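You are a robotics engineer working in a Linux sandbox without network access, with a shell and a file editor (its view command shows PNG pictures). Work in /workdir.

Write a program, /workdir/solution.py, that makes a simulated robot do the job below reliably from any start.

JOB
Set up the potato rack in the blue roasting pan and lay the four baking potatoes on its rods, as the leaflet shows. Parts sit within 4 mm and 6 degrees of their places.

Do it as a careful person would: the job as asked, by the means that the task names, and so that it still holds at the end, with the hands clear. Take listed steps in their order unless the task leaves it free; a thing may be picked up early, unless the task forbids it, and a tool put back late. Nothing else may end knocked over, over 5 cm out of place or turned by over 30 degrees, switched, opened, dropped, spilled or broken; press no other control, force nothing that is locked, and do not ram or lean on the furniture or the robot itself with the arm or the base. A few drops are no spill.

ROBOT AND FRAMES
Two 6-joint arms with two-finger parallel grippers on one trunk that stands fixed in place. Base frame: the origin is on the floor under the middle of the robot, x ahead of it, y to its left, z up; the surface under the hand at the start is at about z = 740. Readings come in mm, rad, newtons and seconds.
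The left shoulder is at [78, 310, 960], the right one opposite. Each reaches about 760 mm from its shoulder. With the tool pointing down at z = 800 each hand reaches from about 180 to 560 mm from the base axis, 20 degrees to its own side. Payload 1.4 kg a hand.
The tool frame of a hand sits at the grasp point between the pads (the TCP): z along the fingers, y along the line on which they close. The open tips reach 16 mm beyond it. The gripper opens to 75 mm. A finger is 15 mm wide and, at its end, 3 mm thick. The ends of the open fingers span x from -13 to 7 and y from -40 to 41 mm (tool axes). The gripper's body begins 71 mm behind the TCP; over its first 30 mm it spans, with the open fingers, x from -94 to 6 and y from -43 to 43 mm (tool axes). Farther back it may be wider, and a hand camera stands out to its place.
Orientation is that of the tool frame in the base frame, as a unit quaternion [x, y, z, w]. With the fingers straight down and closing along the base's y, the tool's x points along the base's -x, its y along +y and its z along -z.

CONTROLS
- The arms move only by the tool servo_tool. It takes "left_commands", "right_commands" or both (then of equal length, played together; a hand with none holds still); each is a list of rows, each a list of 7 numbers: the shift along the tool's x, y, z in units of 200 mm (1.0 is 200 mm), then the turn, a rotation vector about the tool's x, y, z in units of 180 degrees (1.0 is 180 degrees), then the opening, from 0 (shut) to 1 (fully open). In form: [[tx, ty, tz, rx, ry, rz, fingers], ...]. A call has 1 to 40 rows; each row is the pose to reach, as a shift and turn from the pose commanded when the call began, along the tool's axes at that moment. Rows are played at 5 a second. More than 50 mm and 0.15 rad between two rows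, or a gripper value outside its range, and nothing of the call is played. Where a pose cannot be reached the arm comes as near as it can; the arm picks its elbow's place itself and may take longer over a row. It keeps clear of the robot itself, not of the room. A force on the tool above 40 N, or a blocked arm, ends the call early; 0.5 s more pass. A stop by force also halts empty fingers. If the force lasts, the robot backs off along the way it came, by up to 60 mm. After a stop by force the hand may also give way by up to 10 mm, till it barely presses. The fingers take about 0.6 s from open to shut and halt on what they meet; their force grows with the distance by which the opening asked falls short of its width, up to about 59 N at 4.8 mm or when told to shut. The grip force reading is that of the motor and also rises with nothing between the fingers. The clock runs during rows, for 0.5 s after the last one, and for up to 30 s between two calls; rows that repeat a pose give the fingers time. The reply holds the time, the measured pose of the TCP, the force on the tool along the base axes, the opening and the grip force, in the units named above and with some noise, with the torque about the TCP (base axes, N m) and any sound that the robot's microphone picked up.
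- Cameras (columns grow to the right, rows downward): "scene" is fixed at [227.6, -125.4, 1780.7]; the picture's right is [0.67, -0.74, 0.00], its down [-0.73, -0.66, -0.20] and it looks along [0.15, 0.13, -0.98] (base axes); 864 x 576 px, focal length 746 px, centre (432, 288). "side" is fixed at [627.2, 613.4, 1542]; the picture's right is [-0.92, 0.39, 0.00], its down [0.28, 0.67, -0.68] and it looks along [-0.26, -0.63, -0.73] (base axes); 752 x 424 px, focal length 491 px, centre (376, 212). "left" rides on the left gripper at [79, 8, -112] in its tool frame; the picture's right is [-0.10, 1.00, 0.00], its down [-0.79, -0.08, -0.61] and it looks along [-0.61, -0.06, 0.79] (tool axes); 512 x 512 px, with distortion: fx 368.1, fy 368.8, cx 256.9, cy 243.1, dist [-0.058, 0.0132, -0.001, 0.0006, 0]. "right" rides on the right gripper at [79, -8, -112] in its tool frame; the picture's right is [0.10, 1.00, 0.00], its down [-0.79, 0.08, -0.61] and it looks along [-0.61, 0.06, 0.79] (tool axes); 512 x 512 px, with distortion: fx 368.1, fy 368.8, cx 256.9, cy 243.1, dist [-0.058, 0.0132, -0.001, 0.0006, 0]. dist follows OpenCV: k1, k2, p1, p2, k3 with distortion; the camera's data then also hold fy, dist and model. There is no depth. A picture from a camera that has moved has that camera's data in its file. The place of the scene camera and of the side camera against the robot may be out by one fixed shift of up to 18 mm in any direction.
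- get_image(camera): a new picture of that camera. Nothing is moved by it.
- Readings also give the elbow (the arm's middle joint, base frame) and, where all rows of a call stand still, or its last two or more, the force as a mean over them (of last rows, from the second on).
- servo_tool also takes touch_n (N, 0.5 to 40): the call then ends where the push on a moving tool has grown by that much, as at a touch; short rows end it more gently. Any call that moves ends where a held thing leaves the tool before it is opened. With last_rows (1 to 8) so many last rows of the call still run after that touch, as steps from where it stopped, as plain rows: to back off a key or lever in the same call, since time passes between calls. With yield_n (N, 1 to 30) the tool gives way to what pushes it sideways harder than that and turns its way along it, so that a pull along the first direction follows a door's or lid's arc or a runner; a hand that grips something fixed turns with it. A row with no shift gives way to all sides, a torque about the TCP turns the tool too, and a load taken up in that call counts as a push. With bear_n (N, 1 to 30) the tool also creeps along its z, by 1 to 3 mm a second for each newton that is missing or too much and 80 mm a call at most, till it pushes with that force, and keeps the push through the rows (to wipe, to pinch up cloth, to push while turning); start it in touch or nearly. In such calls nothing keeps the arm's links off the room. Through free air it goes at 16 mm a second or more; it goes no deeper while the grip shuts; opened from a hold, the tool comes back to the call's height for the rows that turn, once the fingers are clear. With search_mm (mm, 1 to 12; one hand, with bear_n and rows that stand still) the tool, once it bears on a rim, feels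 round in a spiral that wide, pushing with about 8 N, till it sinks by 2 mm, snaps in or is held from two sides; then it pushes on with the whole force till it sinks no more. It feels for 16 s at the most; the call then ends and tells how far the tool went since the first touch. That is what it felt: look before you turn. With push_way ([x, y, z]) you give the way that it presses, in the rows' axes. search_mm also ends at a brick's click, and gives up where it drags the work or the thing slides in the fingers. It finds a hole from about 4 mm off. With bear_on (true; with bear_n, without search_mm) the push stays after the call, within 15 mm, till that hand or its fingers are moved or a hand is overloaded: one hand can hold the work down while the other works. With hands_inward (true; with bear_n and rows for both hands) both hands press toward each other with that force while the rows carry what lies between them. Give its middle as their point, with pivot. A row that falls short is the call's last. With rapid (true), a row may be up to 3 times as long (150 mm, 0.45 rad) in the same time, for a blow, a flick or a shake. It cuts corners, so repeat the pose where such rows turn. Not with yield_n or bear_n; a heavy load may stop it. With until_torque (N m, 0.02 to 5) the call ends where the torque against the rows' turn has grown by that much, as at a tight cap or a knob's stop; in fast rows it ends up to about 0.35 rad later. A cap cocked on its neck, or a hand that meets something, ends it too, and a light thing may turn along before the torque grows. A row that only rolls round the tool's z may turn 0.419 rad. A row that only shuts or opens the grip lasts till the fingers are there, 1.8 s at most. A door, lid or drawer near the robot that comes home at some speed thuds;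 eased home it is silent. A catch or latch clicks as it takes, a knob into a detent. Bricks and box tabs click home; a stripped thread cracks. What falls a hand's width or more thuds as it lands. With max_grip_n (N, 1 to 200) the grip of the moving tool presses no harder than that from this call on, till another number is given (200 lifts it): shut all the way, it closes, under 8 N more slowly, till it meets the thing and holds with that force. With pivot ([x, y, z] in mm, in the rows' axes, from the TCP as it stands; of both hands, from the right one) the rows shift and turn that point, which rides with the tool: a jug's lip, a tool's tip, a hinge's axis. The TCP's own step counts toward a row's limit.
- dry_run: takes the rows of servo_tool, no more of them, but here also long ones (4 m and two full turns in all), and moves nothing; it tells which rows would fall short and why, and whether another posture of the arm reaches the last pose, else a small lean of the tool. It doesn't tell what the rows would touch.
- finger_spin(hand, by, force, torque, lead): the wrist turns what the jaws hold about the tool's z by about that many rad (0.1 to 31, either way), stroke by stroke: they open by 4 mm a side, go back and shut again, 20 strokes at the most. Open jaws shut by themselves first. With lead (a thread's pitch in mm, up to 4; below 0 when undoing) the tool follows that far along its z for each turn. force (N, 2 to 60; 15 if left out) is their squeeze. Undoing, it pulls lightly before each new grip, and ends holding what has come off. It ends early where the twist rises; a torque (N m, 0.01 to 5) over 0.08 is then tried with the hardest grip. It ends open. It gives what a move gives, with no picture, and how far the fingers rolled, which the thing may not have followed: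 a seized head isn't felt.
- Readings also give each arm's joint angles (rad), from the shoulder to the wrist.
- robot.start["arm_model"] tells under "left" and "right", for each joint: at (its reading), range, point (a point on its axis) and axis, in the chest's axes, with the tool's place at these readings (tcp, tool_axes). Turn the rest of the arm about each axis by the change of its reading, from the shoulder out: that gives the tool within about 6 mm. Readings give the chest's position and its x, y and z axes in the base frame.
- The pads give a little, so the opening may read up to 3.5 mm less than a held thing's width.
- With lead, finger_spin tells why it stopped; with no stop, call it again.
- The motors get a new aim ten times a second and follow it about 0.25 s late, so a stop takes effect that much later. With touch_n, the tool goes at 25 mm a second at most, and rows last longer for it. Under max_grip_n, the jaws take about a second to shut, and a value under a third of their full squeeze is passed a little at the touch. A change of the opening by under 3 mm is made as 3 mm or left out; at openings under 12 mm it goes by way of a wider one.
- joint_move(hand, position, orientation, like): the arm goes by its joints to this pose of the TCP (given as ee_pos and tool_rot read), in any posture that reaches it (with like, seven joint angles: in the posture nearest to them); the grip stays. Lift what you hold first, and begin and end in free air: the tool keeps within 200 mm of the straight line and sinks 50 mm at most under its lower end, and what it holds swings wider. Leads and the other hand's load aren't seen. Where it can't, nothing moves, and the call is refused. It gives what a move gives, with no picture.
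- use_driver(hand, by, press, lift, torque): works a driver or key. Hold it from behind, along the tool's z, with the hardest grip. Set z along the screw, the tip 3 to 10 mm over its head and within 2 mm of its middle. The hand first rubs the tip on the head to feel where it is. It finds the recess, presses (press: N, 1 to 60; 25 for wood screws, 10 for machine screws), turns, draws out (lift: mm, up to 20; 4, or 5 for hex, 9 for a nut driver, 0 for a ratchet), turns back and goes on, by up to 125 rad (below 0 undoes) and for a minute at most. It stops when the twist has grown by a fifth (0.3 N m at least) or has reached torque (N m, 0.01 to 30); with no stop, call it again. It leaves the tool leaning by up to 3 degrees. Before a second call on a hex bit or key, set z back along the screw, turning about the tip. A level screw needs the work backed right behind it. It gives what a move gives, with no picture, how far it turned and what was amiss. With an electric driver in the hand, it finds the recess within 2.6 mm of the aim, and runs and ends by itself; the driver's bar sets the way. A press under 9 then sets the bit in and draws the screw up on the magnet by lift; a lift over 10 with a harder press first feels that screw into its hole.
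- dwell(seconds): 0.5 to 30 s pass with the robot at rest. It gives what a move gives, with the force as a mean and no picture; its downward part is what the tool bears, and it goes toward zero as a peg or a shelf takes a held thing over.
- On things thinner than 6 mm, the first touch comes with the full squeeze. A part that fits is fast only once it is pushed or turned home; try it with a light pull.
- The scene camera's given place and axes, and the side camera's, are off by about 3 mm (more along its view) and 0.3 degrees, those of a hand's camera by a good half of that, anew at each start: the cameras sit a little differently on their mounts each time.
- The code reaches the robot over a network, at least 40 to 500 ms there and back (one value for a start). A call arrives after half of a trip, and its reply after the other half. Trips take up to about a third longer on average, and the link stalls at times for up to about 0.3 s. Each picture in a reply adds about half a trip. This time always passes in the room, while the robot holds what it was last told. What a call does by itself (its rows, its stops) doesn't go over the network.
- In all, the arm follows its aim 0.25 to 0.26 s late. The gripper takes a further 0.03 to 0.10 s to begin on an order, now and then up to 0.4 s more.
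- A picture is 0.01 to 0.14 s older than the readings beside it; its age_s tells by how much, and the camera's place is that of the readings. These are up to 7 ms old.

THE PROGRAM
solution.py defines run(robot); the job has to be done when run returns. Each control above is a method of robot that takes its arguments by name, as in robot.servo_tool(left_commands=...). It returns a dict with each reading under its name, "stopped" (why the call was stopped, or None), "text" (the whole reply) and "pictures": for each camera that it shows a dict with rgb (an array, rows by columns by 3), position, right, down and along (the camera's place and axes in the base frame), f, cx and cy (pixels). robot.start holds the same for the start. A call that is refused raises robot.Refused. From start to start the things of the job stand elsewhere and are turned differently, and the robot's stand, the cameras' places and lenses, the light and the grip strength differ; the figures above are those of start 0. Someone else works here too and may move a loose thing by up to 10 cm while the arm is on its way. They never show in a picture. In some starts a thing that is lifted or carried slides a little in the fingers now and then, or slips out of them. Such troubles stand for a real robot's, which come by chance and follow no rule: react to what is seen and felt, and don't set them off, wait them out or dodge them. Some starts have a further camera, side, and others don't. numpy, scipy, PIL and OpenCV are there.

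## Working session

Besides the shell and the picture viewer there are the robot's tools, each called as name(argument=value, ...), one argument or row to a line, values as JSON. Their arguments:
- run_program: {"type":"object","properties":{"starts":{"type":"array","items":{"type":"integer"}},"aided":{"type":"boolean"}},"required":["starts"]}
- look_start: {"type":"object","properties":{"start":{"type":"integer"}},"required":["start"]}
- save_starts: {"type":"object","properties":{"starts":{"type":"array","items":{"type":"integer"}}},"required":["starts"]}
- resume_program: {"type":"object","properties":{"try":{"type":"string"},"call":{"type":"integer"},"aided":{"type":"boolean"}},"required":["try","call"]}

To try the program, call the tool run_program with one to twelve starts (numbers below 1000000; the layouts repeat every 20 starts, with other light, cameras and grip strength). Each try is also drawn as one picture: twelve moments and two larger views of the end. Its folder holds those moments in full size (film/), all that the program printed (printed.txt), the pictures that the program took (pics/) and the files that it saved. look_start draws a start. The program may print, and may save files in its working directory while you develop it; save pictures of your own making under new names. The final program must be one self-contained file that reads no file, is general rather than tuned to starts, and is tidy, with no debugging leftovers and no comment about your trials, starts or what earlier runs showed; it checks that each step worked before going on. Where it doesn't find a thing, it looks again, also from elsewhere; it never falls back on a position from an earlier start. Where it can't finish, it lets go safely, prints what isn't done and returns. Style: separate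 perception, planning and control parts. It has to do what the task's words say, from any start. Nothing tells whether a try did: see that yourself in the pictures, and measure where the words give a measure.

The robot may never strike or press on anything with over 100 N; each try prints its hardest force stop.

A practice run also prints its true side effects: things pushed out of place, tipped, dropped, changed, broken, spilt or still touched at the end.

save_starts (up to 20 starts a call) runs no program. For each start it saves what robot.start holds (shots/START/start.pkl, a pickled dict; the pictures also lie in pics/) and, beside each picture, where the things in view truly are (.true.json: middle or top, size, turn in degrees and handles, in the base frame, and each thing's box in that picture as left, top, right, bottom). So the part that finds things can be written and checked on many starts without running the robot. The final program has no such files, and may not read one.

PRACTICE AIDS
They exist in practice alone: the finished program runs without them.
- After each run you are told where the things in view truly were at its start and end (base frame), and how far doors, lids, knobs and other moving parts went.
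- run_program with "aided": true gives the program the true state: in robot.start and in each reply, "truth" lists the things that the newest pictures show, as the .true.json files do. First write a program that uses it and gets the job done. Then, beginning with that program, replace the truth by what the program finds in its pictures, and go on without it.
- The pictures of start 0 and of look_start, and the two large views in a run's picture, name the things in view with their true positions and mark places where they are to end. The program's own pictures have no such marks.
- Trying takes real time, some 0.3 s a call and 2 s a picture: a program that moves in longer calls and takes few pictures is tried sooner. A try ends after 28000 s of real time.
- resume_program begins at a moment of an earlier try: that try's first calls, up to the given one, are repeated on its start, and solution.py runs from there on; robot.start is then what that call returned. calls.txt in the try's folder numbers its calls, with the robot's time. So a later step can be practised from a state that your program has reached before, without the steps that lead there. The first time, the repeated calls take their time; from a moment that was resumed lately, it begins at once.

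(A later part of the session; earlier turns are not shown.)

```bash
cd /workdir && ls && wc -l src/* && cat build.sh && cat ed.py
```

```text
a2.py
ba.py
ba2.py
ba3.pkl
ba3_y.pkl
base.py
build.sh
cand_plate.pkl
cand_rod.pkl
d1.py
dbg.py
dev.py
dr1.py
dr2.py
dr3.py
dr4.py
dr5.py
e1.py
e2.py
e3.py
e4.py
e5.py
e6.py
e7.py
ed.py
extra.py
fit3.pkl
fit_plate.pkl
fit_rod.pkl
g1.py
g1_0.pkl
g1_0.txt
g1_1.pkl
g1_1.txt
g2.py
g3.py
g4.py
g5.py
j1.py
k1.py
k2.py
kin.py
last.py
lays.py
lib.py
m1.py
m10.py
m2.py
m3.py
m4.py
m5.py
m6.py
m7.py
m8.py
m9.py
mont.py
moved.py
mt1.py
mv1.py
o1.txt
p1.py
pb.pkl
pb1.py
pb2.py
pb_out.pkl
pb_out2.pkl
pics
plate_views.pkl
pot.pkl
pot_terms6.pkl
pot_terms7.pkl
pot_terms8.pkl
pt1.py
q1.py
q2.py
q3.py
r1.py
r2.py
r3.py
r4.py
r5.py
r6.py
r7.py
r8.py
rt1.py
rt2.py
runs
s1.py
s2.py
s3.py
s4.py
s5.py
s6.py
s7.py
s8.py
s9.py
shots
sim.py
simrun.py
solution.py
src
src_028
src_033
src_old1
src_old2
start0
t1.py
t10.py
t2.py
t3.py
t4.py
t5.py
t6.py
t7.py
t8.py
t9.py
v
v16.pkl
v16b.pkl
vis.py
   155 src/10_geometry.py
   288 src/20_view.py
   513 src/25_things.py
   102 src/30_calib.py
   100 src/35_scene.py
    63 src/36_stray.py
   261 src/40_plan.py
   157 src/45_world.py
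   264 src/50_arm.py
   199 src/55_station.py
   613 src/60_job.py
  2715 total
#!/bin/bash
cd /workdir; cat src/*.py > lib.py; cat lib.py dbg.py ${1:-e1.py} > solution.py; echo "def note(*a): pass" >> lib.py; python3 -c "import ast;ast.parse(open('solution.py').read())"
def sub(path,a,b,new):
    s=open(path).read();i=s.index(a);j=s.index(b,i) if b else len(s);open(path,'w').write(s[:i]+new+s[j:])
def rep(path,a,b):
    s=open(path).read();assert a in s,a;open(path,'w').write(s.replace(a,b))
G,V,T,C,S,P,W,A,J=('src/%s.py'%n for n in ('10_geometry','20_view','25_things','30_calib','35_scene','40_plan','45_world','50_arm','60_job'))
```

```bash
cd /workdir && cat src/40_plan.py
```

```text
# ======================================================================================
# PLANNING
# ======================================================================================

def grasp(pitch, roll, point):
    """The tool's pose in a thing's frame: closing across it, with the camera on its -x side."""
    return pose(rot_x(roll) @ rot_y(-pitch) @ DOWN, point)


def from_shoulder(hand, point):
    """The level way from an arm's shoulder to a point."""
    return np.array([point[0] - 78, point[1] - 310 * SIDE[hand], 0])


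def bearing(hand, point):
    x, y, _ = from_shoulder(hand, point)
    return np.arctan2(y, x) / DEG


def lifted(T, height):
    return shift(0, 0, height) @ T


def aim_camera(mount, target, yaw, pitch, distance, row_angle):
    """The tool's pose that puts a target so far from the camera, and so many degrees up the picture."""
    R = rot_z(yaw) @ rot_y(-pitch) @ DOWN
    sight = apply(mount, distance * np.array([0, -np.sin(row_angle * DEG), np.cos(row_angle * DEG)]))
    return pose(R, np.asarray(target, float) - R @ sight)


def hand_balls(opening):
    """The hand as balls in the tool's frame: x, y, z and radius."""
    balls = [(85, 0, -122, 24), (45, 0, -130, 22), (-44, 0, -135, 42), (-44, 0, -185, 42)]
    for side in (1, -1):
        y = opening / 2
        balls += [(2, side * (y + 1.5), 13, 4), (-2, side * (y + 3), 0, 7), (-6, side * (y + 6), -18, 11),
                  (-12, side * (y + 10), -42, 17), (-36, side * (y + 10), -55, 15),
                  (-12, side * max(28, y + 12), -82, 20), (-74, side * max(28, y + 12), -88, 20)]
    return np.array(balls, float)


def box_balls(low, high, radius):
    """A long thing as a row of balls along its x."""
    xs = np.linspace(low[0] + radius, high[0] - radius, int((high[0] - low[0]) / 14) + 1)
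    zs = np.unique([low[2] + radius, high[2] - radius])
    return np.array([(x, 0, z, radius) for x in xs for z in zs], float)


def moved_balls(T, balls):
    return np.c_[apply(T, balls[:, :3]), balls[:, 3]]


def gap_between(balls, others):
    return (norm(balls[:, None, :3] - others[:, :3], axis=2) - balls[:, 3:] - others[:, 3]).min(initial=np.inf)


class Room:
    """What the arms have to keep clear of: the table and a set of named boxes."""

    def __init__(self):
        self.boxes, self.table = {}, TABLE_Z

    def put(self, name, T, low, high, rounding=0.0):
        self.boxes[name] = (inv(T), (np.asarray(low) + high) / 2, (np.asarray(high) - low) / 2 - rounding, rounding)

    def put_part(self, name, part, T):
        self.put(name, T, part.vertices.min(0), part.vertices.max(0))

    def clearance(self, balls, ignore=()):
        least = (balls[:, 2] - balls[:, 3]).min() - self.table
        for name, (to_box, middle, half, rounding) in self.boxes.items():
            if name not in ignore and name[0] not in ignore:
                beyond = np.abs(apply(to_box, balls[:, :3]) - middle) - half
                gaps = norm(np.maximum(beyond, 0), axis=1) + np.minimum(beyond.max(1), 0) - balls[:, 3]
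                least = min(least, gaps.min() - rounding)
        return least


class Planner:
    """Postures and paths for one arm, in its true joint angles."""

    SEED = np.array([0.0, 0.8, 1.2, 0.6, 1.57, 0.0])

    def __init__(self, hand, calibration, room):
        self.hand, self.calibration, self.room = hand, calibration, room
        self.chain = calibration.chains[hand]
        self.load = np.zeros((0, 4))
        self.opening = 75.0
        self.other_arm = np.zeros((0, 4))

    def angles(self, T, margin=0.07, seed=None):
        """The angles for a pose, or None unless it is well within reach."""
        if seed is None:
            seed = self.SEED + [-SIDE[self.hand] * bearing(self.hand, T[:3, 3]) * DEG, 0, 0, 0, 0, 0]
        q = self.chain.inverse(T, seed)
        if q is None:
            return None
        readings = q - self.calibration.offsets(self.hand)
        room = min((readings - self.chain.range[:, 0]).min(), (self.chain.range[:, 1] - readings).min())
        return q if room > margin and readings[2] > 0.38 + margin else None

    def balls(self, q, loaded=True):
        """The arm, the hand and what it holds, as balls in the base frame."""
        T, joints, _ = self.chain.frames(q)
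        forearm = [np.r_[joints[2] + (joints[3] - joints[2]) * t, 42] for t in (0, 0.33, 0.67, 1)]
        return np.vstack([moved_balls(T, np.vstack([hand_balls(self.opening)] + [self.load] * loaded)), forearm])

    def clearance(self, q):
        balls = self.balls(q)
        least = self.room.clearance(balls)
        trunk = np.hypot(np.maximum(balls[:, 0] - 130, 0), np.maximum(np.abs(balls[:, 1]) - 150, 0))
        return min(least, (trunk - balls[:, 3]).min(), gap_between(balls, self.other_arm) - 20)

    def cheapest(self, choices, gap):
        """Of some (cost, pose) in rising order, the best pose that has that much room and little strain."""
        best = (np.inf, None)
        for cost, T in choices:
            if cost >= best[0]:
                break
            q = self.angles(T)
            if q is not None and cost + 4 * self.strain(T) < best[0] and self.clearance(q) >= gap:
                best = (cost + 4 * self.strain(T), T)
        return best[1]

    def strain(self, T):
        """0 for a pose that the arm takes with its elbow well bent, 1 at full stretch, infinite beyond that."""
        q = self.angles(T, 0.04)
        return np.inf if q is None else max(0.0, (58 - q[2] / DEG) / 32)

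    def leaning(self, seat, held, price=0.025):
        """A seat, rolled toward the robot as far as that saves more strain than `price` for each degree."""
        seats = {lean: seat @ pose(rot_x(SIDE[self.hand] * lean)) for lean in range(0, 40, 2)}
        return seats[min(seats, key=lambda lean: self.strain(seats[lean] @ inv(held)) + price * lean)]

    def raised(self, q, frame, height):
        """The angles at which the shoulder alone has raised a frame on the tool."""
        rate = frame[2, :3] @ self.chain.jacobian(q, frame)[:3, 1]
        return q + [0, height / rate, 0, 0, 0, 0]

    def between(self, a, b, step):
        """Angles on the way from a to b, about `step` mm apart at the tool."""
        A, B = self.chain.forward(a), self.chain.forward(b)
        length = max(norm(B[:3, 3] - A[:3, 3]), 300 * norm(rotvec(inv(A) @ B)), 300 * np.abs(b - a).max())
        count = max(1, int(np.ceil(length / step)))
        return [a + (b - a) * k / count for k in range(1, count + 1)]

    def straight(self, q, T, step):
        """Angles that take the tool along a straight line; None if that leaves the arm's reach."""
        A, path = self.chain.forward(q), []
        way = to_twist(inv(A) @ T)
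        count = max(1, int(np.ceil(max(norm(way[:3]), 300 * norm(way[3:])) / step)))
        for k in range(1, count + 1):
            q = self.angles(A @ from_twist(way * k / count), 0.01, q)
            if q is None:
                return None
            path.append(q)
        return path

    def route(self, q, T, gap=15.0):
        """Waypoints to a pose that keep clear of everything; None if there are none."""
        goal = self.angles(T, 0.02)
        if goal is None:
            return None
        A, ends = self.chain.forward(q), (self.clearance(q), self.clearance(goal))
        detours = [(0, 0), (25, 0), (50, 0), (40, 50), (85, 0), (80, 60), (130, 40), (110, 130)]
        leave = [self._detour(A, q, *d) for d in detours]
        enter = [self._detour(T, goal, *d) for d in detours]
        pairs = sorted(itertools.product(range(len(detours)), repeat=2), key=lambda p: (max(p), sum(p)))
        for gain, (i, j) in itertools.product((2, 0.5), pairs):
            if leave[i] is None or enter[j] is None:
                continue
            waypoints = [q] + [leave[i]] * (i > 0) + [enter[j]] * (j > 0) + [goal]
            path = [p for a, b in zip(waypoints, waypoints[1:]) for p in self.between(a, b, 15)]
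            if all(self.clearance(p) >= min(gap, ends[0] - 2 + gain * k, ends[1] - 2 + gain * (len(path) - 1 - k))
                   for k, p in enumerate(path)):
                return waypoints[1:]
        return None

    def _detour(self, T, q, up, back):
        inward = -unit(from_shoulder(self.hand, T[:3, 3]))
        angles = self.angles(shift(*(back * inward + [0, 0, up])) @ T, 0.03, q)
        return self.raised(q, T, up) if angles is None and not back else angles


def at_rest(room, T):
    """The pose near T in which a plate that has fallen over bears on what lies under it."""
    best = (np.inf, T)
    for roll, yaw in itertools.product(range(-12, 13, 2), (0, 1, -1, 2.5, -2.5)):
        turned = T @ pose(rot_x(roll) @ rot_z(yaw), PLATE.middle) @ shift(*-PLATE.middle)
        height = -12.0
        for _ in range(8):
            height -= min(room.clearance(moved_balls(lifted(turned, height), PLATE.balls)), 0)
        best = min(best, (height + 0.1 * abs(roll) + 0.3 * abs(yaw), lifted(turned, height)), key=lambda pair: pair[0])
    return best[1]


def plan_grip(planner, room, poses, grips, openings):
    """Of a loose part's poses and the grips on it, the first pair that is in reach and leaves the fingers
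    room at all these openings; or None."""
    balls = np.vstack([hand_balls(opening) for opening in openings])
    for strain, grip, T in itertools.product((0.3, 0.8), grips, poses):
        tool = T @ grip
        if (tool[2, 2] < -0.6 and room.clearance(moved_balls(tool, balls)) > -1.2
                and planner.strain(tool) < strain and planner.strain(tool @ shift(0, 0, -50)) < 1):
            return T, grip
    return None


def plan_meeting(giver, taker, held, grip):
    """A plate's pose in the air at which the hand that holds it can pass it to the other; or None."""
    best = (np.inf, None)
    turns = itertools.product(range(0, 360, 20), range(-90, 91, 20), (0, -25, 25))
    for (yaw, roll, pitch), x in itertools.product(turns, (400, 470)):
        T = pose(rot_z(yaw) @ rot_x(roll) @ rot_y(pitch), (x, 0, TABLE_Z + 190)) @ shift(*-PLATE.middle)
        given = giver.angles(T @ inv(held), 0.15)
        taken = None if given is None else taker.angles(T @ grip, 0.15)
        if taken is None or taker.angles(T @ grip @ shift(0, 0, -50)) is None:
            continue
        cost = norm(np.array([given, taken])[:, 2:] - [1.6, 0.3, 1.57, 0])
        if cost < best[0] and gap_between(giver.balls(given, loaded=False), taker.balls(taken)) > 12:
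            best = (cost, T)
    return best[1]


def potato_grip(pitch, roll):
    return grasp(pitch, roll, (0, 0, 0)) @ shift(0, 0, -9)


POTATO_APPROACH = shift(-15, 0, -55)
Move = collections.namedtuple("Move", "cost hand potato place pitch grip roll")


def plan_potato(planner, potato, place, seat, most_roll, most_strain, failures):
    """The best way for one arm to take a potato and lay it on a seat; None if there is none.

    The potato may be left rolled by `most_roll`. Ways that have failed cost more.
    """
    def roomy(T, gap):
        return (planner.room.clearance(moved_balls(T, hand_balls(53)), [("potato", potato)]) > 2.3
                and planner.room.clearance(moved_balls(T, hand_balls(68)), [("potato", potato)]) > gap)

    body = moved_balls(seat, box_balls((-44, 0, -24), (44, 0, 24), 24))
    if planner.room.clearance(body, [("potato", potato), "rod", "plate", "pan"]) < 0:
        return None
    ways = []
    for pitch, lean in itertools.product((18, 25, 32, 38, 44, 50), range(-15, 22, 3)):
        roll = SIDE[planner.hand] * lean
        strain = planner.strain(seat @ potato_grip(pitch, roll))
        if strain < most_strain and roomy(seat @ potato_grip(pitch, roll), 1):
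            cost = 2 * strain + (lean / 22) ** 2 + ((pitch - 27) / 22) ** 2 + failures[planner.hand, place, pitch]
            ways += [(cost + bool(left) * (1 + abs(left) / 20), pitch, roll, left)
                     for left in range(-most_roll, most_roll + 1, 3)]
    lying = upright(potato.pose, from_shoulder(planner.hand, potato.pose[:3, 3]))
    for cost, pitch, roll, left in sorted(ways):
        T = lying @ potato_grip(pitch, roll - left)
        if (abs(roll - left) < 23 and roomy(T, 3) and planner.strain(T) < most_strain + 0.15
                and planner.strain(T @ POTATO_APPROACH) < 1):
            return Move(cost, planner.hand, potato, place, pitch, inv(potato.pose) @ T, left)
    return None
```

```bash
cd /workdir && cat src/60_job.py | sed -n 1,330p
```

```text
# ======================================================================================
# THE JOB
#
# A step can be run again after trouble, and then goes on from the state that it finds.
# ======================================================================================


class Step:
    PATIENCE = 5

    def __init__(self, station, name):
        self.station, self.name = station, name

    @property
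    def place(self):
        return self.station.place


class FindThings(Step):
    PATIENCE = 3

    def run(self):
        self.station.find_things()
        note('chi',self.station.calibration.solve(),'pan',tw(self.place.pan.pose),true('pan'))


class FitPart(Step):
    """Takes a part from its store, or from where it lies loose, and puts it in its seat in the pan."""

    PATIENCE = 8
    PART = LOAD = OPENING = NEAR_ENOUGH = None

    def __init__(self, station, name, hand, key, seat):
        super().__init__(station, name)
        self.arm, self.key, self.seat = station.arms[hand], key, seat
        self.depths = itertools.cycle((1.5, 3.5, 0))

    def run(self):
        arm, place, fitted = self.arm, self.place, self.place.fitted[self.PART]
        self.station.park(arm.other)
        if self.key not in fitted and arm.held is None:
            found = self.find_loose() if arm.other.held is None else []
            for k in found:
                if self.PART.apart(place.loose[k], place.pan.pose @ self.seat) < self.NEAR_ENOUGH:
                    place.loose.pop(k)
                    fitted.append(self.key)
                    return
            self.fetch(found)
        if self.key not in fitted:
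            self.put()
        if not self.check():
            fitted.remove(self.key)
            place.loose.append(place.pan.pose @ self.seat)
            raise Trouble("the %s isn't seen to be in its seat" % self.LOAD.name)

    def find_loose(self):
        """Looks for the loose parts, and returns the numbers of those that it finds."""
        place, found = self.place, []
        for k, last in enumerate(place.loose):
            T = self.station.find_loose(last)
            if T is not None:
                place.loose[k] = T
                found.append(k)
        place.refresh()
        return found

    def pick_up(self, arm, found, turns, grips, openings, load):
        """Picks up one of the loose parts, if that arm's fingers can get at it with one of these grips."""
        for k in found:
            poses = [self.place.loose[k] @ pose(R) for R in turns]
            way = plan_grip(arm.plan, self.place.solids(), poses, grips, openings)
            note('grip plan',arm.hand,way and tw(way[1]@inv(pose(DOWN))))
            if way is not None:
                T, grip = way
                arm.fingers(openings[0])
                arm.travel(T @ grip @ shift(0, 0, -50))
                arm.line(T @ grip @ shift(0, 0, -9))
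                arm.settle(np.eye(4), T @ grip @ shift(0, 0, -9), spread(2, 1.2, 1.2, 1, 2, 2))
                arm.line(T @ grip @ shift(0, 0, next(self.depths)), 4, False)
                note('down',tw(inv(T@grip)@arm.tool))
                arm.take(inv(grip), load)
                note('opening',arm.opening)
                self.lift(arm, k)
                return True
        return False

    def take_stored(self, grip, above, tolerance):
        arm, place, store = self.arm, self.place, self.place.store[self.PART]
        if not place.stored[self.PART]:
            raise Trouble("no %s is to be found that the fingers can get at" % self.LOAD.name)
        source = facing(place.stored[self.PART][-1], (0.5, -SIDE[arm.hand], 0))
        arm.fingers(self.OPENING)
        source = self.station.approach(arm, store, lifted(source @ grip, above)) @ source
        arm.line(source @ grip)
        arm.settle(inv(grip), source, tolerance)
        store.touched()
        place.stored[self.PART].pop()
        place.loose.append(source)
        arm.take(inv(grip), self.LOAD)
        self.lift(arm, -1)

    def lift(self, arm, k):
        self.place.loose.pop(k)
        self.place.refresh()
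        arm.rise(50)

    def seated(self):
        self.place.fitted[self.PART].append(self.key)
        self.place.refresh()

    def fetch(self, found):
        raise NotImplementedError

    def put(self):
        raise NotImplementedError

    def check(self):
        raise NotImplementedError


class SetPlate(FitPart):
    """Stands a plate in the pan's slots on the side of the arm.

    A plate that has fallen over is pinched across its width by the other hand, and passed on.
    """

    PART, OPENING, NEAR_ENOUGH = PLATE, 30, 12
    GRIP = (-38, 0, 36)
    LOAD = Load("plate", 2.6, 6.5, 200, 0.45, box_balls((-80, 0, 0), (80, 0, 52), 3))
    ACROSS = LOAD._replace(thinnest=45, thickest=53.5)
    NEAR_CORNER, FAR_CORNER = shift(-76, 0, 0), shift(76, 0, 0)

    def __init__(self, station, hand):
        super().__init__(station, "the %s plate" % hand, hand, SIDE[hand], plate_seat(SIDE[hand]))
        self.side = SIDE[hand]

    def run(self):
        super().run()
        self.arm.fingers(0)

    def grips(self, *poses):
        """The grips on a plate's top with which the arm comes to its seat, and to these poses, with ease."""
        poses += (self.place.pan.pose @ self.seat,)
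        pitches = [pitch for pitch in (20, 23, 26, 30)
                   if all(self.arm.plan.strain(lifted(T @ grasp(pitch, 0, self.GRIP), 45)) == 0 for T in poses)]
        return [shift(0, 0, up) @ grasp(pitch, 0, self.GRIP) for up in (0, 8, 14) for pitch in pitches + [34]]

    def pinches(self):
        """The grips across a plate's width from which the other hand can pass it to this one."""
        places = [(38, self.side), (-38, 1), (-38, -1), (68, self.side), (-68, 1), (-68, -1)]
        ways = itertools.product((10, 14.5), (0, 6, -6, 12, -12), (0, 12), places)
        return [pose(rot_x(90 * face), (x, 0, 26)) @ grasp(pitch, roll, (0, 0, 0)) @ shift(0, 0, -back)
                for back, roll, pitch, (x, face) in ways]

    def fetch(self, found):
        arm, place, ends = self.arm, self.place, (rot_z(0), rot_z(180))
        slot = place.holder.pose @ flat_pose(-24 * self.side, 0, 6, -90 * self.side)
        fallen = [k for k in found if abs(place.loose[k][2, 2]) < 0.45]
        for k in fallen:
            place.loose[k] = at_rest(place.solids(), place.loose[k])
            note('at rest',tw(inv(place.pan.pose)@place.loose[k]@shift(*PLATE.middle)),np.arccos(place.loose[k][2,2])/DEG)
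        if place.stored[PLATE] or len(found) > len(fallen):
            fallen = [k for k in fallen if place.over_pan(apply(place.loose[k], PLATE.middle))]
        if arm.other.held is not None or self.pick_up(arm.other, fallen, ends, self.pinches(), (66, 58, 50), self.ACROSS):
            self.take_over()
        elif not self.pick_up(arm, found, ends, self.grips(), [self.OPENING], self.LOAD):
            self.take_stored(self.grips(slot)[0], 55, spread(2, 1, 2, 1, 1, 0.7))
        arm.origin = slot @ shift(0, 12, 12)
        held = self.find_in_hand(arm.look())
        if held is not None:
            arm.hold(held)

    def take_over(self):
        """Takes the plate by its top from the other hand, at the end that is away from that hand's fingers."""
        arm, giver, grip = self.arm, self.arm.other, self.grips()[0]
        given = giver.held @ pose(rot_z(0 if inv(giver.held)[0, 3] > 0 else 180))
        arm.fingers(44)
        T = plan_meeting(giver.plan, arm.plan, given, grip)
        if T is None:
            raise Trouble("the hands have no place to pass the plate")
        giver.travel(T @ inv(given))
        T = giver.tool @ given
        arm.travel(T @ grip @ shift(0, 0, -60))
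        fit = fit_shape([PLATE], [giver.look(), arm.look().with_hand()], T, spread(3, 3, 3, 10, 4, 4), (16, 10, 6, 4, 3, 2))
        note('meeting',len(VIEWS),T[:3,3],giver.angles/DEG,arm.angles/DEG,fit.count,round(fit.share,2),tw(inv(T)@fit.pose))
        T = fit.pose if fit.good(100, 0.55) else T
        arm.line(T @ grip @ shift(0, 0, -35))
        arm.line(T @ grip)
        arm.settle(inv(grip), T, spread(2, 1.5, 2, 2, 2, 2))
        arm.take(inv(grip), self.LOAD)
        giver.let_go(66)
        giver.line(giver.tool @ shift(0, 0, -50))
        self.station.park(giver)

    def find_in_hand(self, view):
        """The plate's pose in the tool's frame, or None if it isn't seen near where it was."""
        arm, calibration = self.arm, self.station.calibration
        view, tool = view.with_hand(), calibration.tool(view)
        view.pose, fits = calibration.camera(view), []
        for (distance, turn), aside in itertools.product(((10, 10), (28, 18)), (0, 1.5, -1.5, 3, -3)):
            T = PLATE_EDGE_ON.search(view, tool @ arm.held @ shift(0, aside, 0), self.GRIP, distance, turn)
            fits.append(fit_shape([PLATE_EDGE_ON], [view], T, spread(1, 0.7, 1, 0.3, 1, 0.3), (3, 2, 2)))
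            if fits[-1].good(100, 0.6):
                break
        fit = max(fits, key=lambda fit: fit.count * fit.share)
        note('plate in hand',view.index,fit.count,round(fit.share,2),tw(inv(tool@arm.held@shift(*self.GRIP))@fit.pose@shift(*self.GRIP)))
        return inv(tool) @ fit.pose if fit.good(100, 0.48) else None

    def see_slots(self):
        view = self.arm.look()
        self.arm.hold(self.find_in_hand(view))
        pan = self.place.see_pan(view.without(apply(self.arm.tool @ self.arm.held, PLATE_EDGE_ON.vertices)))
        if pan is None:
            raise Trouble("the pan isn't where it was")
        return pan

    def put(self):
        """Lowers the plate's near corner into its slot, then the far one."""
        arm, tolerance = self.arm, spread(1.2, 0.35, 4, 1.2, 0.7, 0.2)
        arm.travel(lifted(self.place.pan.pose @ self.seat @ inv(arm.held), 60))
        pan = self.see_slots()
        for aside, yaw in ((0, 0), (0, 0), (0, 0.45), (0, -0.45), (0.8, 0), (-0.8, 0), (0, 0.9), (0, -0.9)):
            entry = self.seat @ shift(2, aside, POST_TOP - PAN_FLOOR) @ self.NEAR_CORNER
            entry = entry @ pose(rot_z(yaw) @ rot_y(-4.5))
            arm.line(arm.above(arm.held @ self.NEAR_CORNER, pan @ entry, 10))
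            for _ in range(6):
                pan = self.see_slots()
                if arm.settle(arm.held @ self.NEAR_CORNER, pan @ entry, tolerance, 10):
                    break
            note('aligned',_,tw(inv(pan@self.seat)@arm.tool@arm.held@shift(0,0,26)),rel_true('notched',arm))
            self.place.pan.touched()
            if self.sink(pan):
                break
            arm.line(lifted(arm.tool, 25), 6, False)
        else:
            raise Trouble("the plate doesn't go into its slots")
        arm.line(pan @ self.seat @ shift(0, 0, -2) @ inv(arm.held), 4, False)
        note('seated',tw(inv(pan@self.seat)@arm.tool@arm.held),arm.reply[arm.hand+'_contact_force'])
        self.seated()
        arm.let_go(22)
        arm.rise(45)

    def sink(self, pan):
        """Sinks the plate till both corners are between their posts; False if it comes to rest on them."""
        def height():
            plate = inv(pan) @ self.arm.tool @ self.arm.held
            return max((plate @ corner)[2, 3] for corner in (self.NEAR_CORNER, self.FAR_CORNER))

        for press in (0, 2, 5, 9):
            came = self.arm.sink(self.arm.held @ self.FAR_CORNER, min(height() - POST_TOP + 7, 16), press)
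            if height() < POST_TOP - 4:
                self.arm.hold(self.find_in_hand(self.arm.look()))
            note('  sunk',round(came,1),round(height(),1))
            if height() < POST_TOP - 3.5:
                return True
            if press and came < 1.5:
                break
        return False

    def check(self):
        for yaw in (60, 35, 85):
            middle = apply(self.place.pan.pose @ self.seat, (0, 0, 30))
            view = self.station.look_at(self.arm, middle, -yaw * self.side, 10, 230, 18)
            pan = self.place.see_pan(view)
            plate = None if pan is None else self.place.see_plate(view, pan, self.side)
            note('left',plate is not None and tw(inv(pan@self.seat)@plate),rel_true('notched',self.arm))
            if plate is not None and np.abs(to_twist(inv(pan @ self.seat) @ plate) / spread(3, 3, 3, 4, 2, 2)).max() < 1:
                return True
        return False


class LayRod(FitPart):
    """Lays a rod in a pair of notches."""

    PART, OPENING, NEAR_ENOUGH = ROD, 24, 7
    LOAD = Load("rod", 4.5, 10, 200, 0.4, box_balls((-122, 0, -6), (122, 0, 6), 6))
    GRIPS = [grasp(30, 0, (x, 0, z)) for z in (4.3, 8, 11.5) for x in (-49, -42, -60)]

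    def __init__(self, station, number, x):
        super().__init__(station, "rod %d" % number, "right", x, rod_seat(x))
        self.x = x

    def fetch(self, found):
        turns = [rot_z(yaw) @ rot_x(roll) for roll in (0, 12, -12, 25, -25) for yaw in (0, 180)]
        if not self.pick_up(self.arm, found, turns, self.GRIPS, [22], self.LOAD):
            self.take_stored(self.GRIPS[0], 50, spread(2, 1, 1.5, 2, 1, 1))
        self.track(self.arm.look())

    def track(self, view):
        """Finds how the rod sits in the fingers, and returns the view with the rod blanked out."""
        arm, calibration = self.arm, self.station.calibration
        tool, view.pose = calibration.tool(view), calibration.camera(view)
        fit = fit_held_rod(view, tool @ arm.held)
        note('rod in hand',view.index,fit.count,round(fit.share,2),tw(inv(tool@arm.held@shift(-49,0,0))@fit.pose@shift(-49,0,0)))
        arm.hold(inv(tool) @ fit.pose if fit.good(25, 0.4) else None)
        head, shaft = RodHead(-1).vertices, corners((-116, -4, -4), (122, 4, 4))
        return view.without(apply(tool @ arm.held, head)).without(apply(tool @ arm.held, shaft))

    def stand_off(self):
        """Looks at the pan from above and behind the notches, and returns the pan's pose."""
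        arm, place = self.arm, self.place
        raised = arm.plan.leaning(lifted(place.pan.pose @ self.seat @ shift(-70, 0, 0), 75), arm.held)
        arm.travel(raised @ inv(arm.held))
        view = self.track(arm.look())
        pan = place.see_pan(view)
        note('pan seen',view.index,pan is not None and tw(inv(self.place.pan.pose)@pan))
        if pan is None and place.see_plate(view, place.pan.pose, SIDE[arm.hand]) is None:
            raise Trouble("the pan isn't where it was")
        return place.pan.pose if pan is None else pan

    def see_notches(self):
        """The pose of a rod that lies in the notches, going by the plate under the camera."""
        view, side, pan = self.track(self.arm.look()), SIDE[self.arm.hand], self.place.pan.pose
        plate = self.place.see_plate(view, pan, side)
        if plate is None:
            raise Trouble("the plate isn't where it was")
        near, expected, far = (apply(T, (self.x, 0, ROD_SEAT - PAN_FLOOR))
                               for T in (plate, pan @ plate_seat(side), pan @ plate_seat(-side)))
        note('plate seen',view.index,near-expected)
        way = unit((far + (near - expected) / 2 - near) * [1, 1, 0])
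        return flat_pose(*(near + 110 * way), np.arctan2(way[1], way[0]) / DEG)

    def put(self):
        """Sinks the rod along the shoulder's arc: centred lengthwise where its heads pass the plates'
        tops, and sideways where its shaft enters the notches."""
        arm, tolerance, lead = self.arm, spread(1, 1.0, 3, 3, 0.5, 0.4), np.zeros(2)
        notches = self.stand_off() @ self.seat
        lean = inv(notches) @ arm.plan.leaning(notches, arm.held)
        arm.travel(arm.above(arm.held, lifted(notches @ lean, 3.5), 35))
        for _ in range(5):
```

```bash
cd /workdir && cat src/60_job.py | sed -n 330,620p
```

```text
        for _ in range(5):
            arm.line(arm.above(arm.held, lifted(notches @ lean, 3.5), 18))
            for _ in range(5):
                notches, point = self.see_notches(), arm.held @ inv(lean)
                arc = arm.chain.jacobian(arm.angles, notches)[:3, 1]
                if arm.settle(point, notches @ shift(*(lead - arc[:2] / arc[2] * [10, 4]), 3.5), tolerance, 18):
                    break
            note('aligned',_,round(tw(lean)[3]),tw(inv(notches)@arm.tool@point),rel_true('rack rod',arm))
            self.place.pan.touched(0.7)
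            self.sink(point, notches)
            notches = self.see_notches()
            near, far = apply(inv(notches) @ arm.tool @ arm.held, [(-110, 0, 0), (110, 0, 0)])
            note('sunk',near+[110,0,0],far-[110,0,0],rel_true('rack rod',arm))
            if max(near[2], far[2]) < 6.5:
                break
            lead = np.clip((lead - (near + far)[:2] / 2) / 2, -1.5, 1.5)
        else:
            raise Trouble("the rod doesn't go into its notches")
        self.seated()
        arm.let_go(18)
        arm.line(arm.tool @ shift(0, 0, -30))
        arm.line(arm.tool @ shift(12, 0, -35), 25)

    def sink(self, point, notches):
        """Sinks the rod till it is just above the bottom of the notches, or rests on something."""
        press = 0.0
        while press < 7:
            height = (inv(notches) @ self.arm.tool @ point)[2, 3]
            if height < 2.5:
                break
            came = self.arm.sink(point, height - 1, press)
            note('  sank',round(height,1),round(came,1),press)
            press += 2.0 if came > 1 else 3.0

    def check(self):
        """Looks across the rack, from where a rod that lies too high shows as out of line."""
        for yaw in (15, 35):
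            pan = self.place.pan.pose
            view = self.station.look_at(self.arm, apply(pan, (0, 0, ROD_SEAT)), heading(pan) + yaw, 14, 260, 14)
            seen = self.place.see_pan(view)
            note('left',seen is not None,rel_true('rack rod',self.arm))
            if self.place.see_rod(view, pan if seen is None else seen, self.x):
                return True
        return False


class LayPotatoes(Step):
    """Lays the potatoes on the rods, the far row first, and anew where one doesn't lie as it should.

    A potato that no arm can bring to its place in one go is handed on at the last place.
    """

    PATIENCE = 12
    PLACES = ((38, -52), (38, 52), (-38, -52), (-38, 52))
    RELAY = PLACES[-1]
    LOAD = Load("potato", 32, 64, 18, 1.0, box_balls((-44, 0, -24), (44, 0, 24), 24))
    BALANCE = pose(rot_z(0.7) @ rot_x(1.2) @ rot_y(2.2), (-0.4, -0.2, 0))

    def __init__(self, station):
        super().__init__(station, "the potatoes")
        self.move = None
        self.lays, self.failures = collections.Counter(), collections.Counter()
        self.leads = collections.defaultdict(lambda: np.zeros(2))

    def run(self):
        if self.move is not None:
            self.failures[self.move.hand, self.move.place, self.move.pitch] += 1
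        if self.place.in_hand is not None:
            self.lay(self.move, pan_is_sure=True)
        for potato in self.place.potatoes:
            if not potato.known:
                self.inspect(potato)
        while True:
            for x in sorted({place[0] for place in self.place.laid}):
                self.check_row(x)
            if self.next_move() is None:
                break
            for move in iter(self.next_move, None):
                note('MOVE',move.hand,self.place.potatoes.index(move.potato),move.place,'pitch',move.pitch,'roll',move.roll,'cost',round(move.cost,1))
                self.move = move
                self.take(move)
                self.lay(move)
                self.check_row(move.place[0])
                self.learn(move)
        missing = sum(place not in self.place.laid for place in self.PLACES)
        askew = sum(not potato.fits for potato in self.place.laid.values())
        if missing or askew:
            raise Trouble("%d not on the rods, %d lying askew" % (missing, askew))

    # ---- what to do next

    def learn(self, move):
        """Notes how to lead the aim, along the rods and across them, if this potato has to be laid here again."""
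        lying = inv(self.place.pan.pose) @ move.potato.pose
        roll = np.arcsin(lying[2, 1]) / DEG - 1 if move.roll == 0 else 0
        self.leads[move.hand, move.place, move.potato] -= [(lying[1, 3] - move.place[1]) / 2, np.clip(roll / 6, -0.5, 0.5)]

    def next_move(self):
        """Potatoes that lie badly on the rack come first, before their neighbours shut them in.

        One that is rolled a long way is turned back in stages.
        """
        laid, loose = self.place.laid, [potato for potato in self.place.potatoes if not potato.place]
        empty = [place for place in self.PLACES[:3] if place not in laid]
        row, relay = [place for place in empty if place[0] == empty[0][0]], [self.RELAY] * (self.RELAY not in laid)
        strays = [potato for potato in loose if potato.on_rack]
        askew = {place: ([potato], [place], 3 * max(0, int(potato.roll / 3) - 3)) for place, potato in laid.items()
                 if not potato.fits and self.lays[place] < 10}
        if row and not relay:
            onward = [([laid[self.RELAY]], row, 0), askew.pop(self.RELAY, (loose, row, 0))]
        else:
            onward = [(loose, row, 0), (loose, relay, 15)]
        for choices in ([*askew.values(), (strays, row + relay, 30)], onward):
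            for strain, (potatoes, places, roll) in itertools.product((0.45, 0.65, 0.85), choices):
                move = self.best_move(potatoes, places, roll, strain)
                if move is not None:
                    return move
        return None

    def best_move(self, potatoes, places, most_roll, most_strain):
        def cost(move):
            in_the_way = len(places) > 1 and move.place[1] * SIDE[move.hand] > 0
            awkward = move.place == self.RELAY and upright(move.potato.pose, (1, 0, 0))[2, 1] > 0
            return move.cost + 1.5 * in_the_way - 0.6 * awkward - 2 * move.potato.on_rack

        moves = []
        for arm, potato, place in itertools.product(self.station.arms.values(), potatoes, places):
            seat = facing(self.place.pan.pose @ potato_seat(place), (0, -SIDE[arm.hand], 0))
            moves.append(plan_potato(arm.plan, potato, place, seat, most_roll, most_strain, self.failures))
        return min(filter(None, moves), key=cost, default=None)

    # ---- looking

    def inspect(self, potato):
        """Gets to know a potato that has only been seen from afar."""
        arm = self.station.nearest_arm(potato.pose[:3, 3])
        self.station.park(arm.other)
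        height = POTATO_SEAT if potato.on_rack else POTATO_HEIGHT
        potato.pose = lifted(potato.pose, self.station.calibration.table + height - potato.pose[2, 3])
        for yaw in (0, -35 * SIDE[arm.hand]):
            view = self.station.look_at(arm, potato.pose[:3, 3], yaw, 10, 200, 16)
            T=potato.pose #dev
            if potato.recognise(view, self.place.others(potato)):
                note('inspect',view.index,tw(inv(T)@potato.pose))
                self.place.refresh()
                return
        raise Trouble("a potato isn't where it was")

    def follow(self, view, potato, T, doubt):
        found = potato.follow(view, self.place.others(potato), T, doubt)
        note('potato',view.index,found,tw(inv(T)@potato.pose))
        return found

    def see(self, arm, potato, doubt):
        view = arm.look()
        if not self.follow(view, potato, potato.pose, doubt):
            raise Trouble("the potato isn't where it was")
        potato.skin.learn(view, potato.pose)
        return view

    def track(self, arm, potato):
        """Finds how the potato sits in the fingers, and returns the view with it blanked out."""
        view = arm.look()
        tool = self.station.calibration.tool(view)
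        found = self.follow(view, potato, tool @ arm.held, spread(3, 3, 3, 6, 3, 3))
        arm.hold(inv(tool) @ potato.pose if found else None)
        return view.without(potato.vertices)

    def see_rack(self, view, rack, doubt):
        """A better pose of the rack, unless the potatoes hide too much of it."""
        seen = self.place.see_rack(view, rack, doubt)
        return rack if seen is None else seen

    def check_row(self, x):
        """Looks whether the potatoes on one pair of rods lie as they should, or still do."""
        pan = self.place.pan.pose
        arm = self.station.nearest_arm(pan[:3, 3])
        self.station.park(arm.other)
        arm.fingers(0)
        target = apply(pan, (x, 0, POTATO_SEAT))
        view = self.station.look_at(arm, target, heading(pan) - 10 * SIDE[arm.hand], 5, 230, 19)
        rack = self.place.see_rack(view, pan, spread(4, 4, 3, 0.5, 0.5, 0.7))
        if rack is None:
            raise Trouble("the rack isn't where it was")
        for place, potato in self.place.laid.items():
            if place[0] != x:
                continue
            if not self.follow(view, potato, rack @ inv(pan) @ potato.pose, spread(3, 2, 0.7, 6, 1.5, 2)):
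                potato.place = None
                raise Trouble("a potato isn't where it was laid")
            lying = inv(rack) @ potato.pose
            error = to_twist(inv(potato_seat(place)) @ upright(lying @ POTATO_AXES, (0, 1, 0)))
            potato.pose = pan @ lying
            distance, angle = (6.0, 5.5) if potato.fits else (2.8, 5.0)
            potato.fits = norm(error[:2] * [1, 0.5]) < distance and norm(error[3:] * [1, 0.7, 1]) < angle * DEG
            note('laid',view.index,place,tw(inv(facing(pan@potato_seat(place),potato.pose[:3,0]))@potato.pose)[3:],lying[:3,3]-potato_seat(place)[:3,3],potato.fits,rel_place(place))

    # ---- handling

    def take(self, move):
        arm, potato, grip = self.station.arms[move.hand], move.potato, move.grip
        self.station.park(arm.other)
        arm.fingers(68)
        arm.travel(potato.pose @ grip @ POTATO_APPROACH)
        self.see(arm, potato, spread(6, 6, 4, 2, 1, 2))
        arm.line(potato.pose @ grip @ shift(0, 0, -35), 20)
        arm.line(potato.pose @ grip, 8)
        view = self.see(arm, potato, spread(1, 1, 1, 0.5, 0.5, 0.5))
        close_up = Skin()
        close_up.learn(view, potato.pose)
        arm.settle(inv(grip), potato.pose, spread(2, 1.2, 1.5, 1.5, 2, 1.5))
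        held = inv(arm.tool) @ potato.pose
        arm.take(shift(0, -held[1, 3], 0) @ held, self.LOAD)
        potato.place, potato.fits, potato.close_up, self.place.in_hand = None, False, close_up, potato
        self.place.refresh()
        arm.rise(50)
        self.track(arm, potato)

    def over_plate(self, arm, aim, place):
        """A potato's pose above and behind its aim, in which the camera sees the nearest plate past it."""
        def row_angle(T):
            _, down, ahead = apply(inv(T @ inv(arm.held) @ arm.mount), (place[0], np.copysign(110, place[1]), 55))
            return np.arctan2(-down, ahead) / DEG

        poses = [shift(0, 60 * SIDE[arm.hand], height) @ aim for height in range(50, 140, 5)]
        return self.place.pan.pose @ min(poses, key=lambda T: abs(row_angle(T) - 24))

    def lay(self, move, pan_is_sure=False):
        arm, potato, place = self.station.arms[move.hand], move.potato, move.place
        along, across = np.clip(self.leads[arm.hand, place, potato], [-4, -1.2], [4, 1.2])
        seat = shift(0, along, 0) @ facing(potato_seat(place), (0, -SIDE[arm.hand], 0))
        turn = inv(arm.held) @ pose(DOWN) @ upright(pose(DOWN) @ arm.held, (1, 0, 0))
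        aim = seat @ pose(rot_x(move.roll)) @ inv(turn) @ self.BALANCE @ shift(0, across, 0)
        aside = self.over_plate(arm, aim, place) @ turn
        arm.travel(arm.plan.leaning(aside, arm.held @ turn, 0.05) @ inv(arm.held @ turn))
        rack = self.place.see_rack(self.track(arm, potato), self.place.pan.pose, spread(4, 3, 3, 0.5, 0.5, 0.5))
        if rack is None and not pan_is_sure:
            raise Trouble("the rack isn't where it was")
        rack = self.place.pan.pose if rack is None else rack
        arm.travel(arm.above(arm.held, rack @ aim, 35))
        rack = self.see_rack(self.track(arm, potato), rack, spread(2.5, 0.4, 2, 0.2, 0.3, 0.3))
        rack = self.lower(arm, potato, rack, aim)
        potato.pose = arm.tool @ arm.held
        potato.place, self.place.in_hand = place, None
        self.lays[place] += 1
        arm.let_go(arm.opening + 6)
        arm.fingers(66)
        self.follow(arm.look(), potato, potato.pose, spread(3, 3, 3, 10, 3, 3))
        note('settled',tw(turn@inv(rack@seat)@potato.pose),rel_place(place))
        potato.pose, potato.close_up = self.place.pan.pose @ inv(rack) @ potato.pose, None
        self.place.pan.touched(0.7)
        self.place.refresh()
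        arm.line(arm.tool @ shift(0, 0, -50))

    def lower(self, arm, potato, rack, aim):
        """Sinks the potato to just above the rods, anew if it strays from midway between them."""
        tolerance = spread(1.2, 0.6, 2.5, 1.5, 1.5, 1.0)
        for tries in range(5):
            arm.line(arm.above(arm.held, rack @ aim, 8))
            for _ in range(6):
                rack = self.see_rack(self.track(arm, potato), rack, spread(1.5, 0.4, 1, 0.15, 0.2, 0.2))
                if arm.settle(arm.held, rack @ aim, tolerance, 7):
                    break
            note('aligned',_,round(arm.angles[2]/DEG),arm.miss(arm.held, rack @ aim, tolerance, 7)[0]*tolerance/spread(1,1,1,1,1,1))
            for _ in range(2):
                height = (inv(rack) @ arm.tool @ arm.held)[2, 3] - POTATO_SEAT
                if height > 2.0:
                    arm.sink(arm.held, height - 0.8)
            error = to_twist(inv(rack @ aim) @ arm.tool @ arm.held) / spread(1.8, 0.9, 4, 2.5, 3, 1.4)
            note('sunk',tw(inv(rack@aim)@arm.tool@arm.held))
            if np.abs(error).max() < 1 + 0.2 * tries:
                return rack
        raise Trouble("the potato doesn't come down between the rods")


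def run(robot):
    station = Station(robot)
    steps = [FindThings(station, "finding the things"), SetPlate(station, "right"), SetPlate(station, "left"),
             *(LayRod(station, number, x) for number, x in enumerate((-21, -55, 55, 21), 1)), LayPotatoes(station)]
    while steps and station.attempt(steps[0]):
        steps.pop(0)
    station.stand_down()
    print("Not done: %s." % ", ".join(step.name for step in steps) if steps else "The job is done.")
    return station #dev
```

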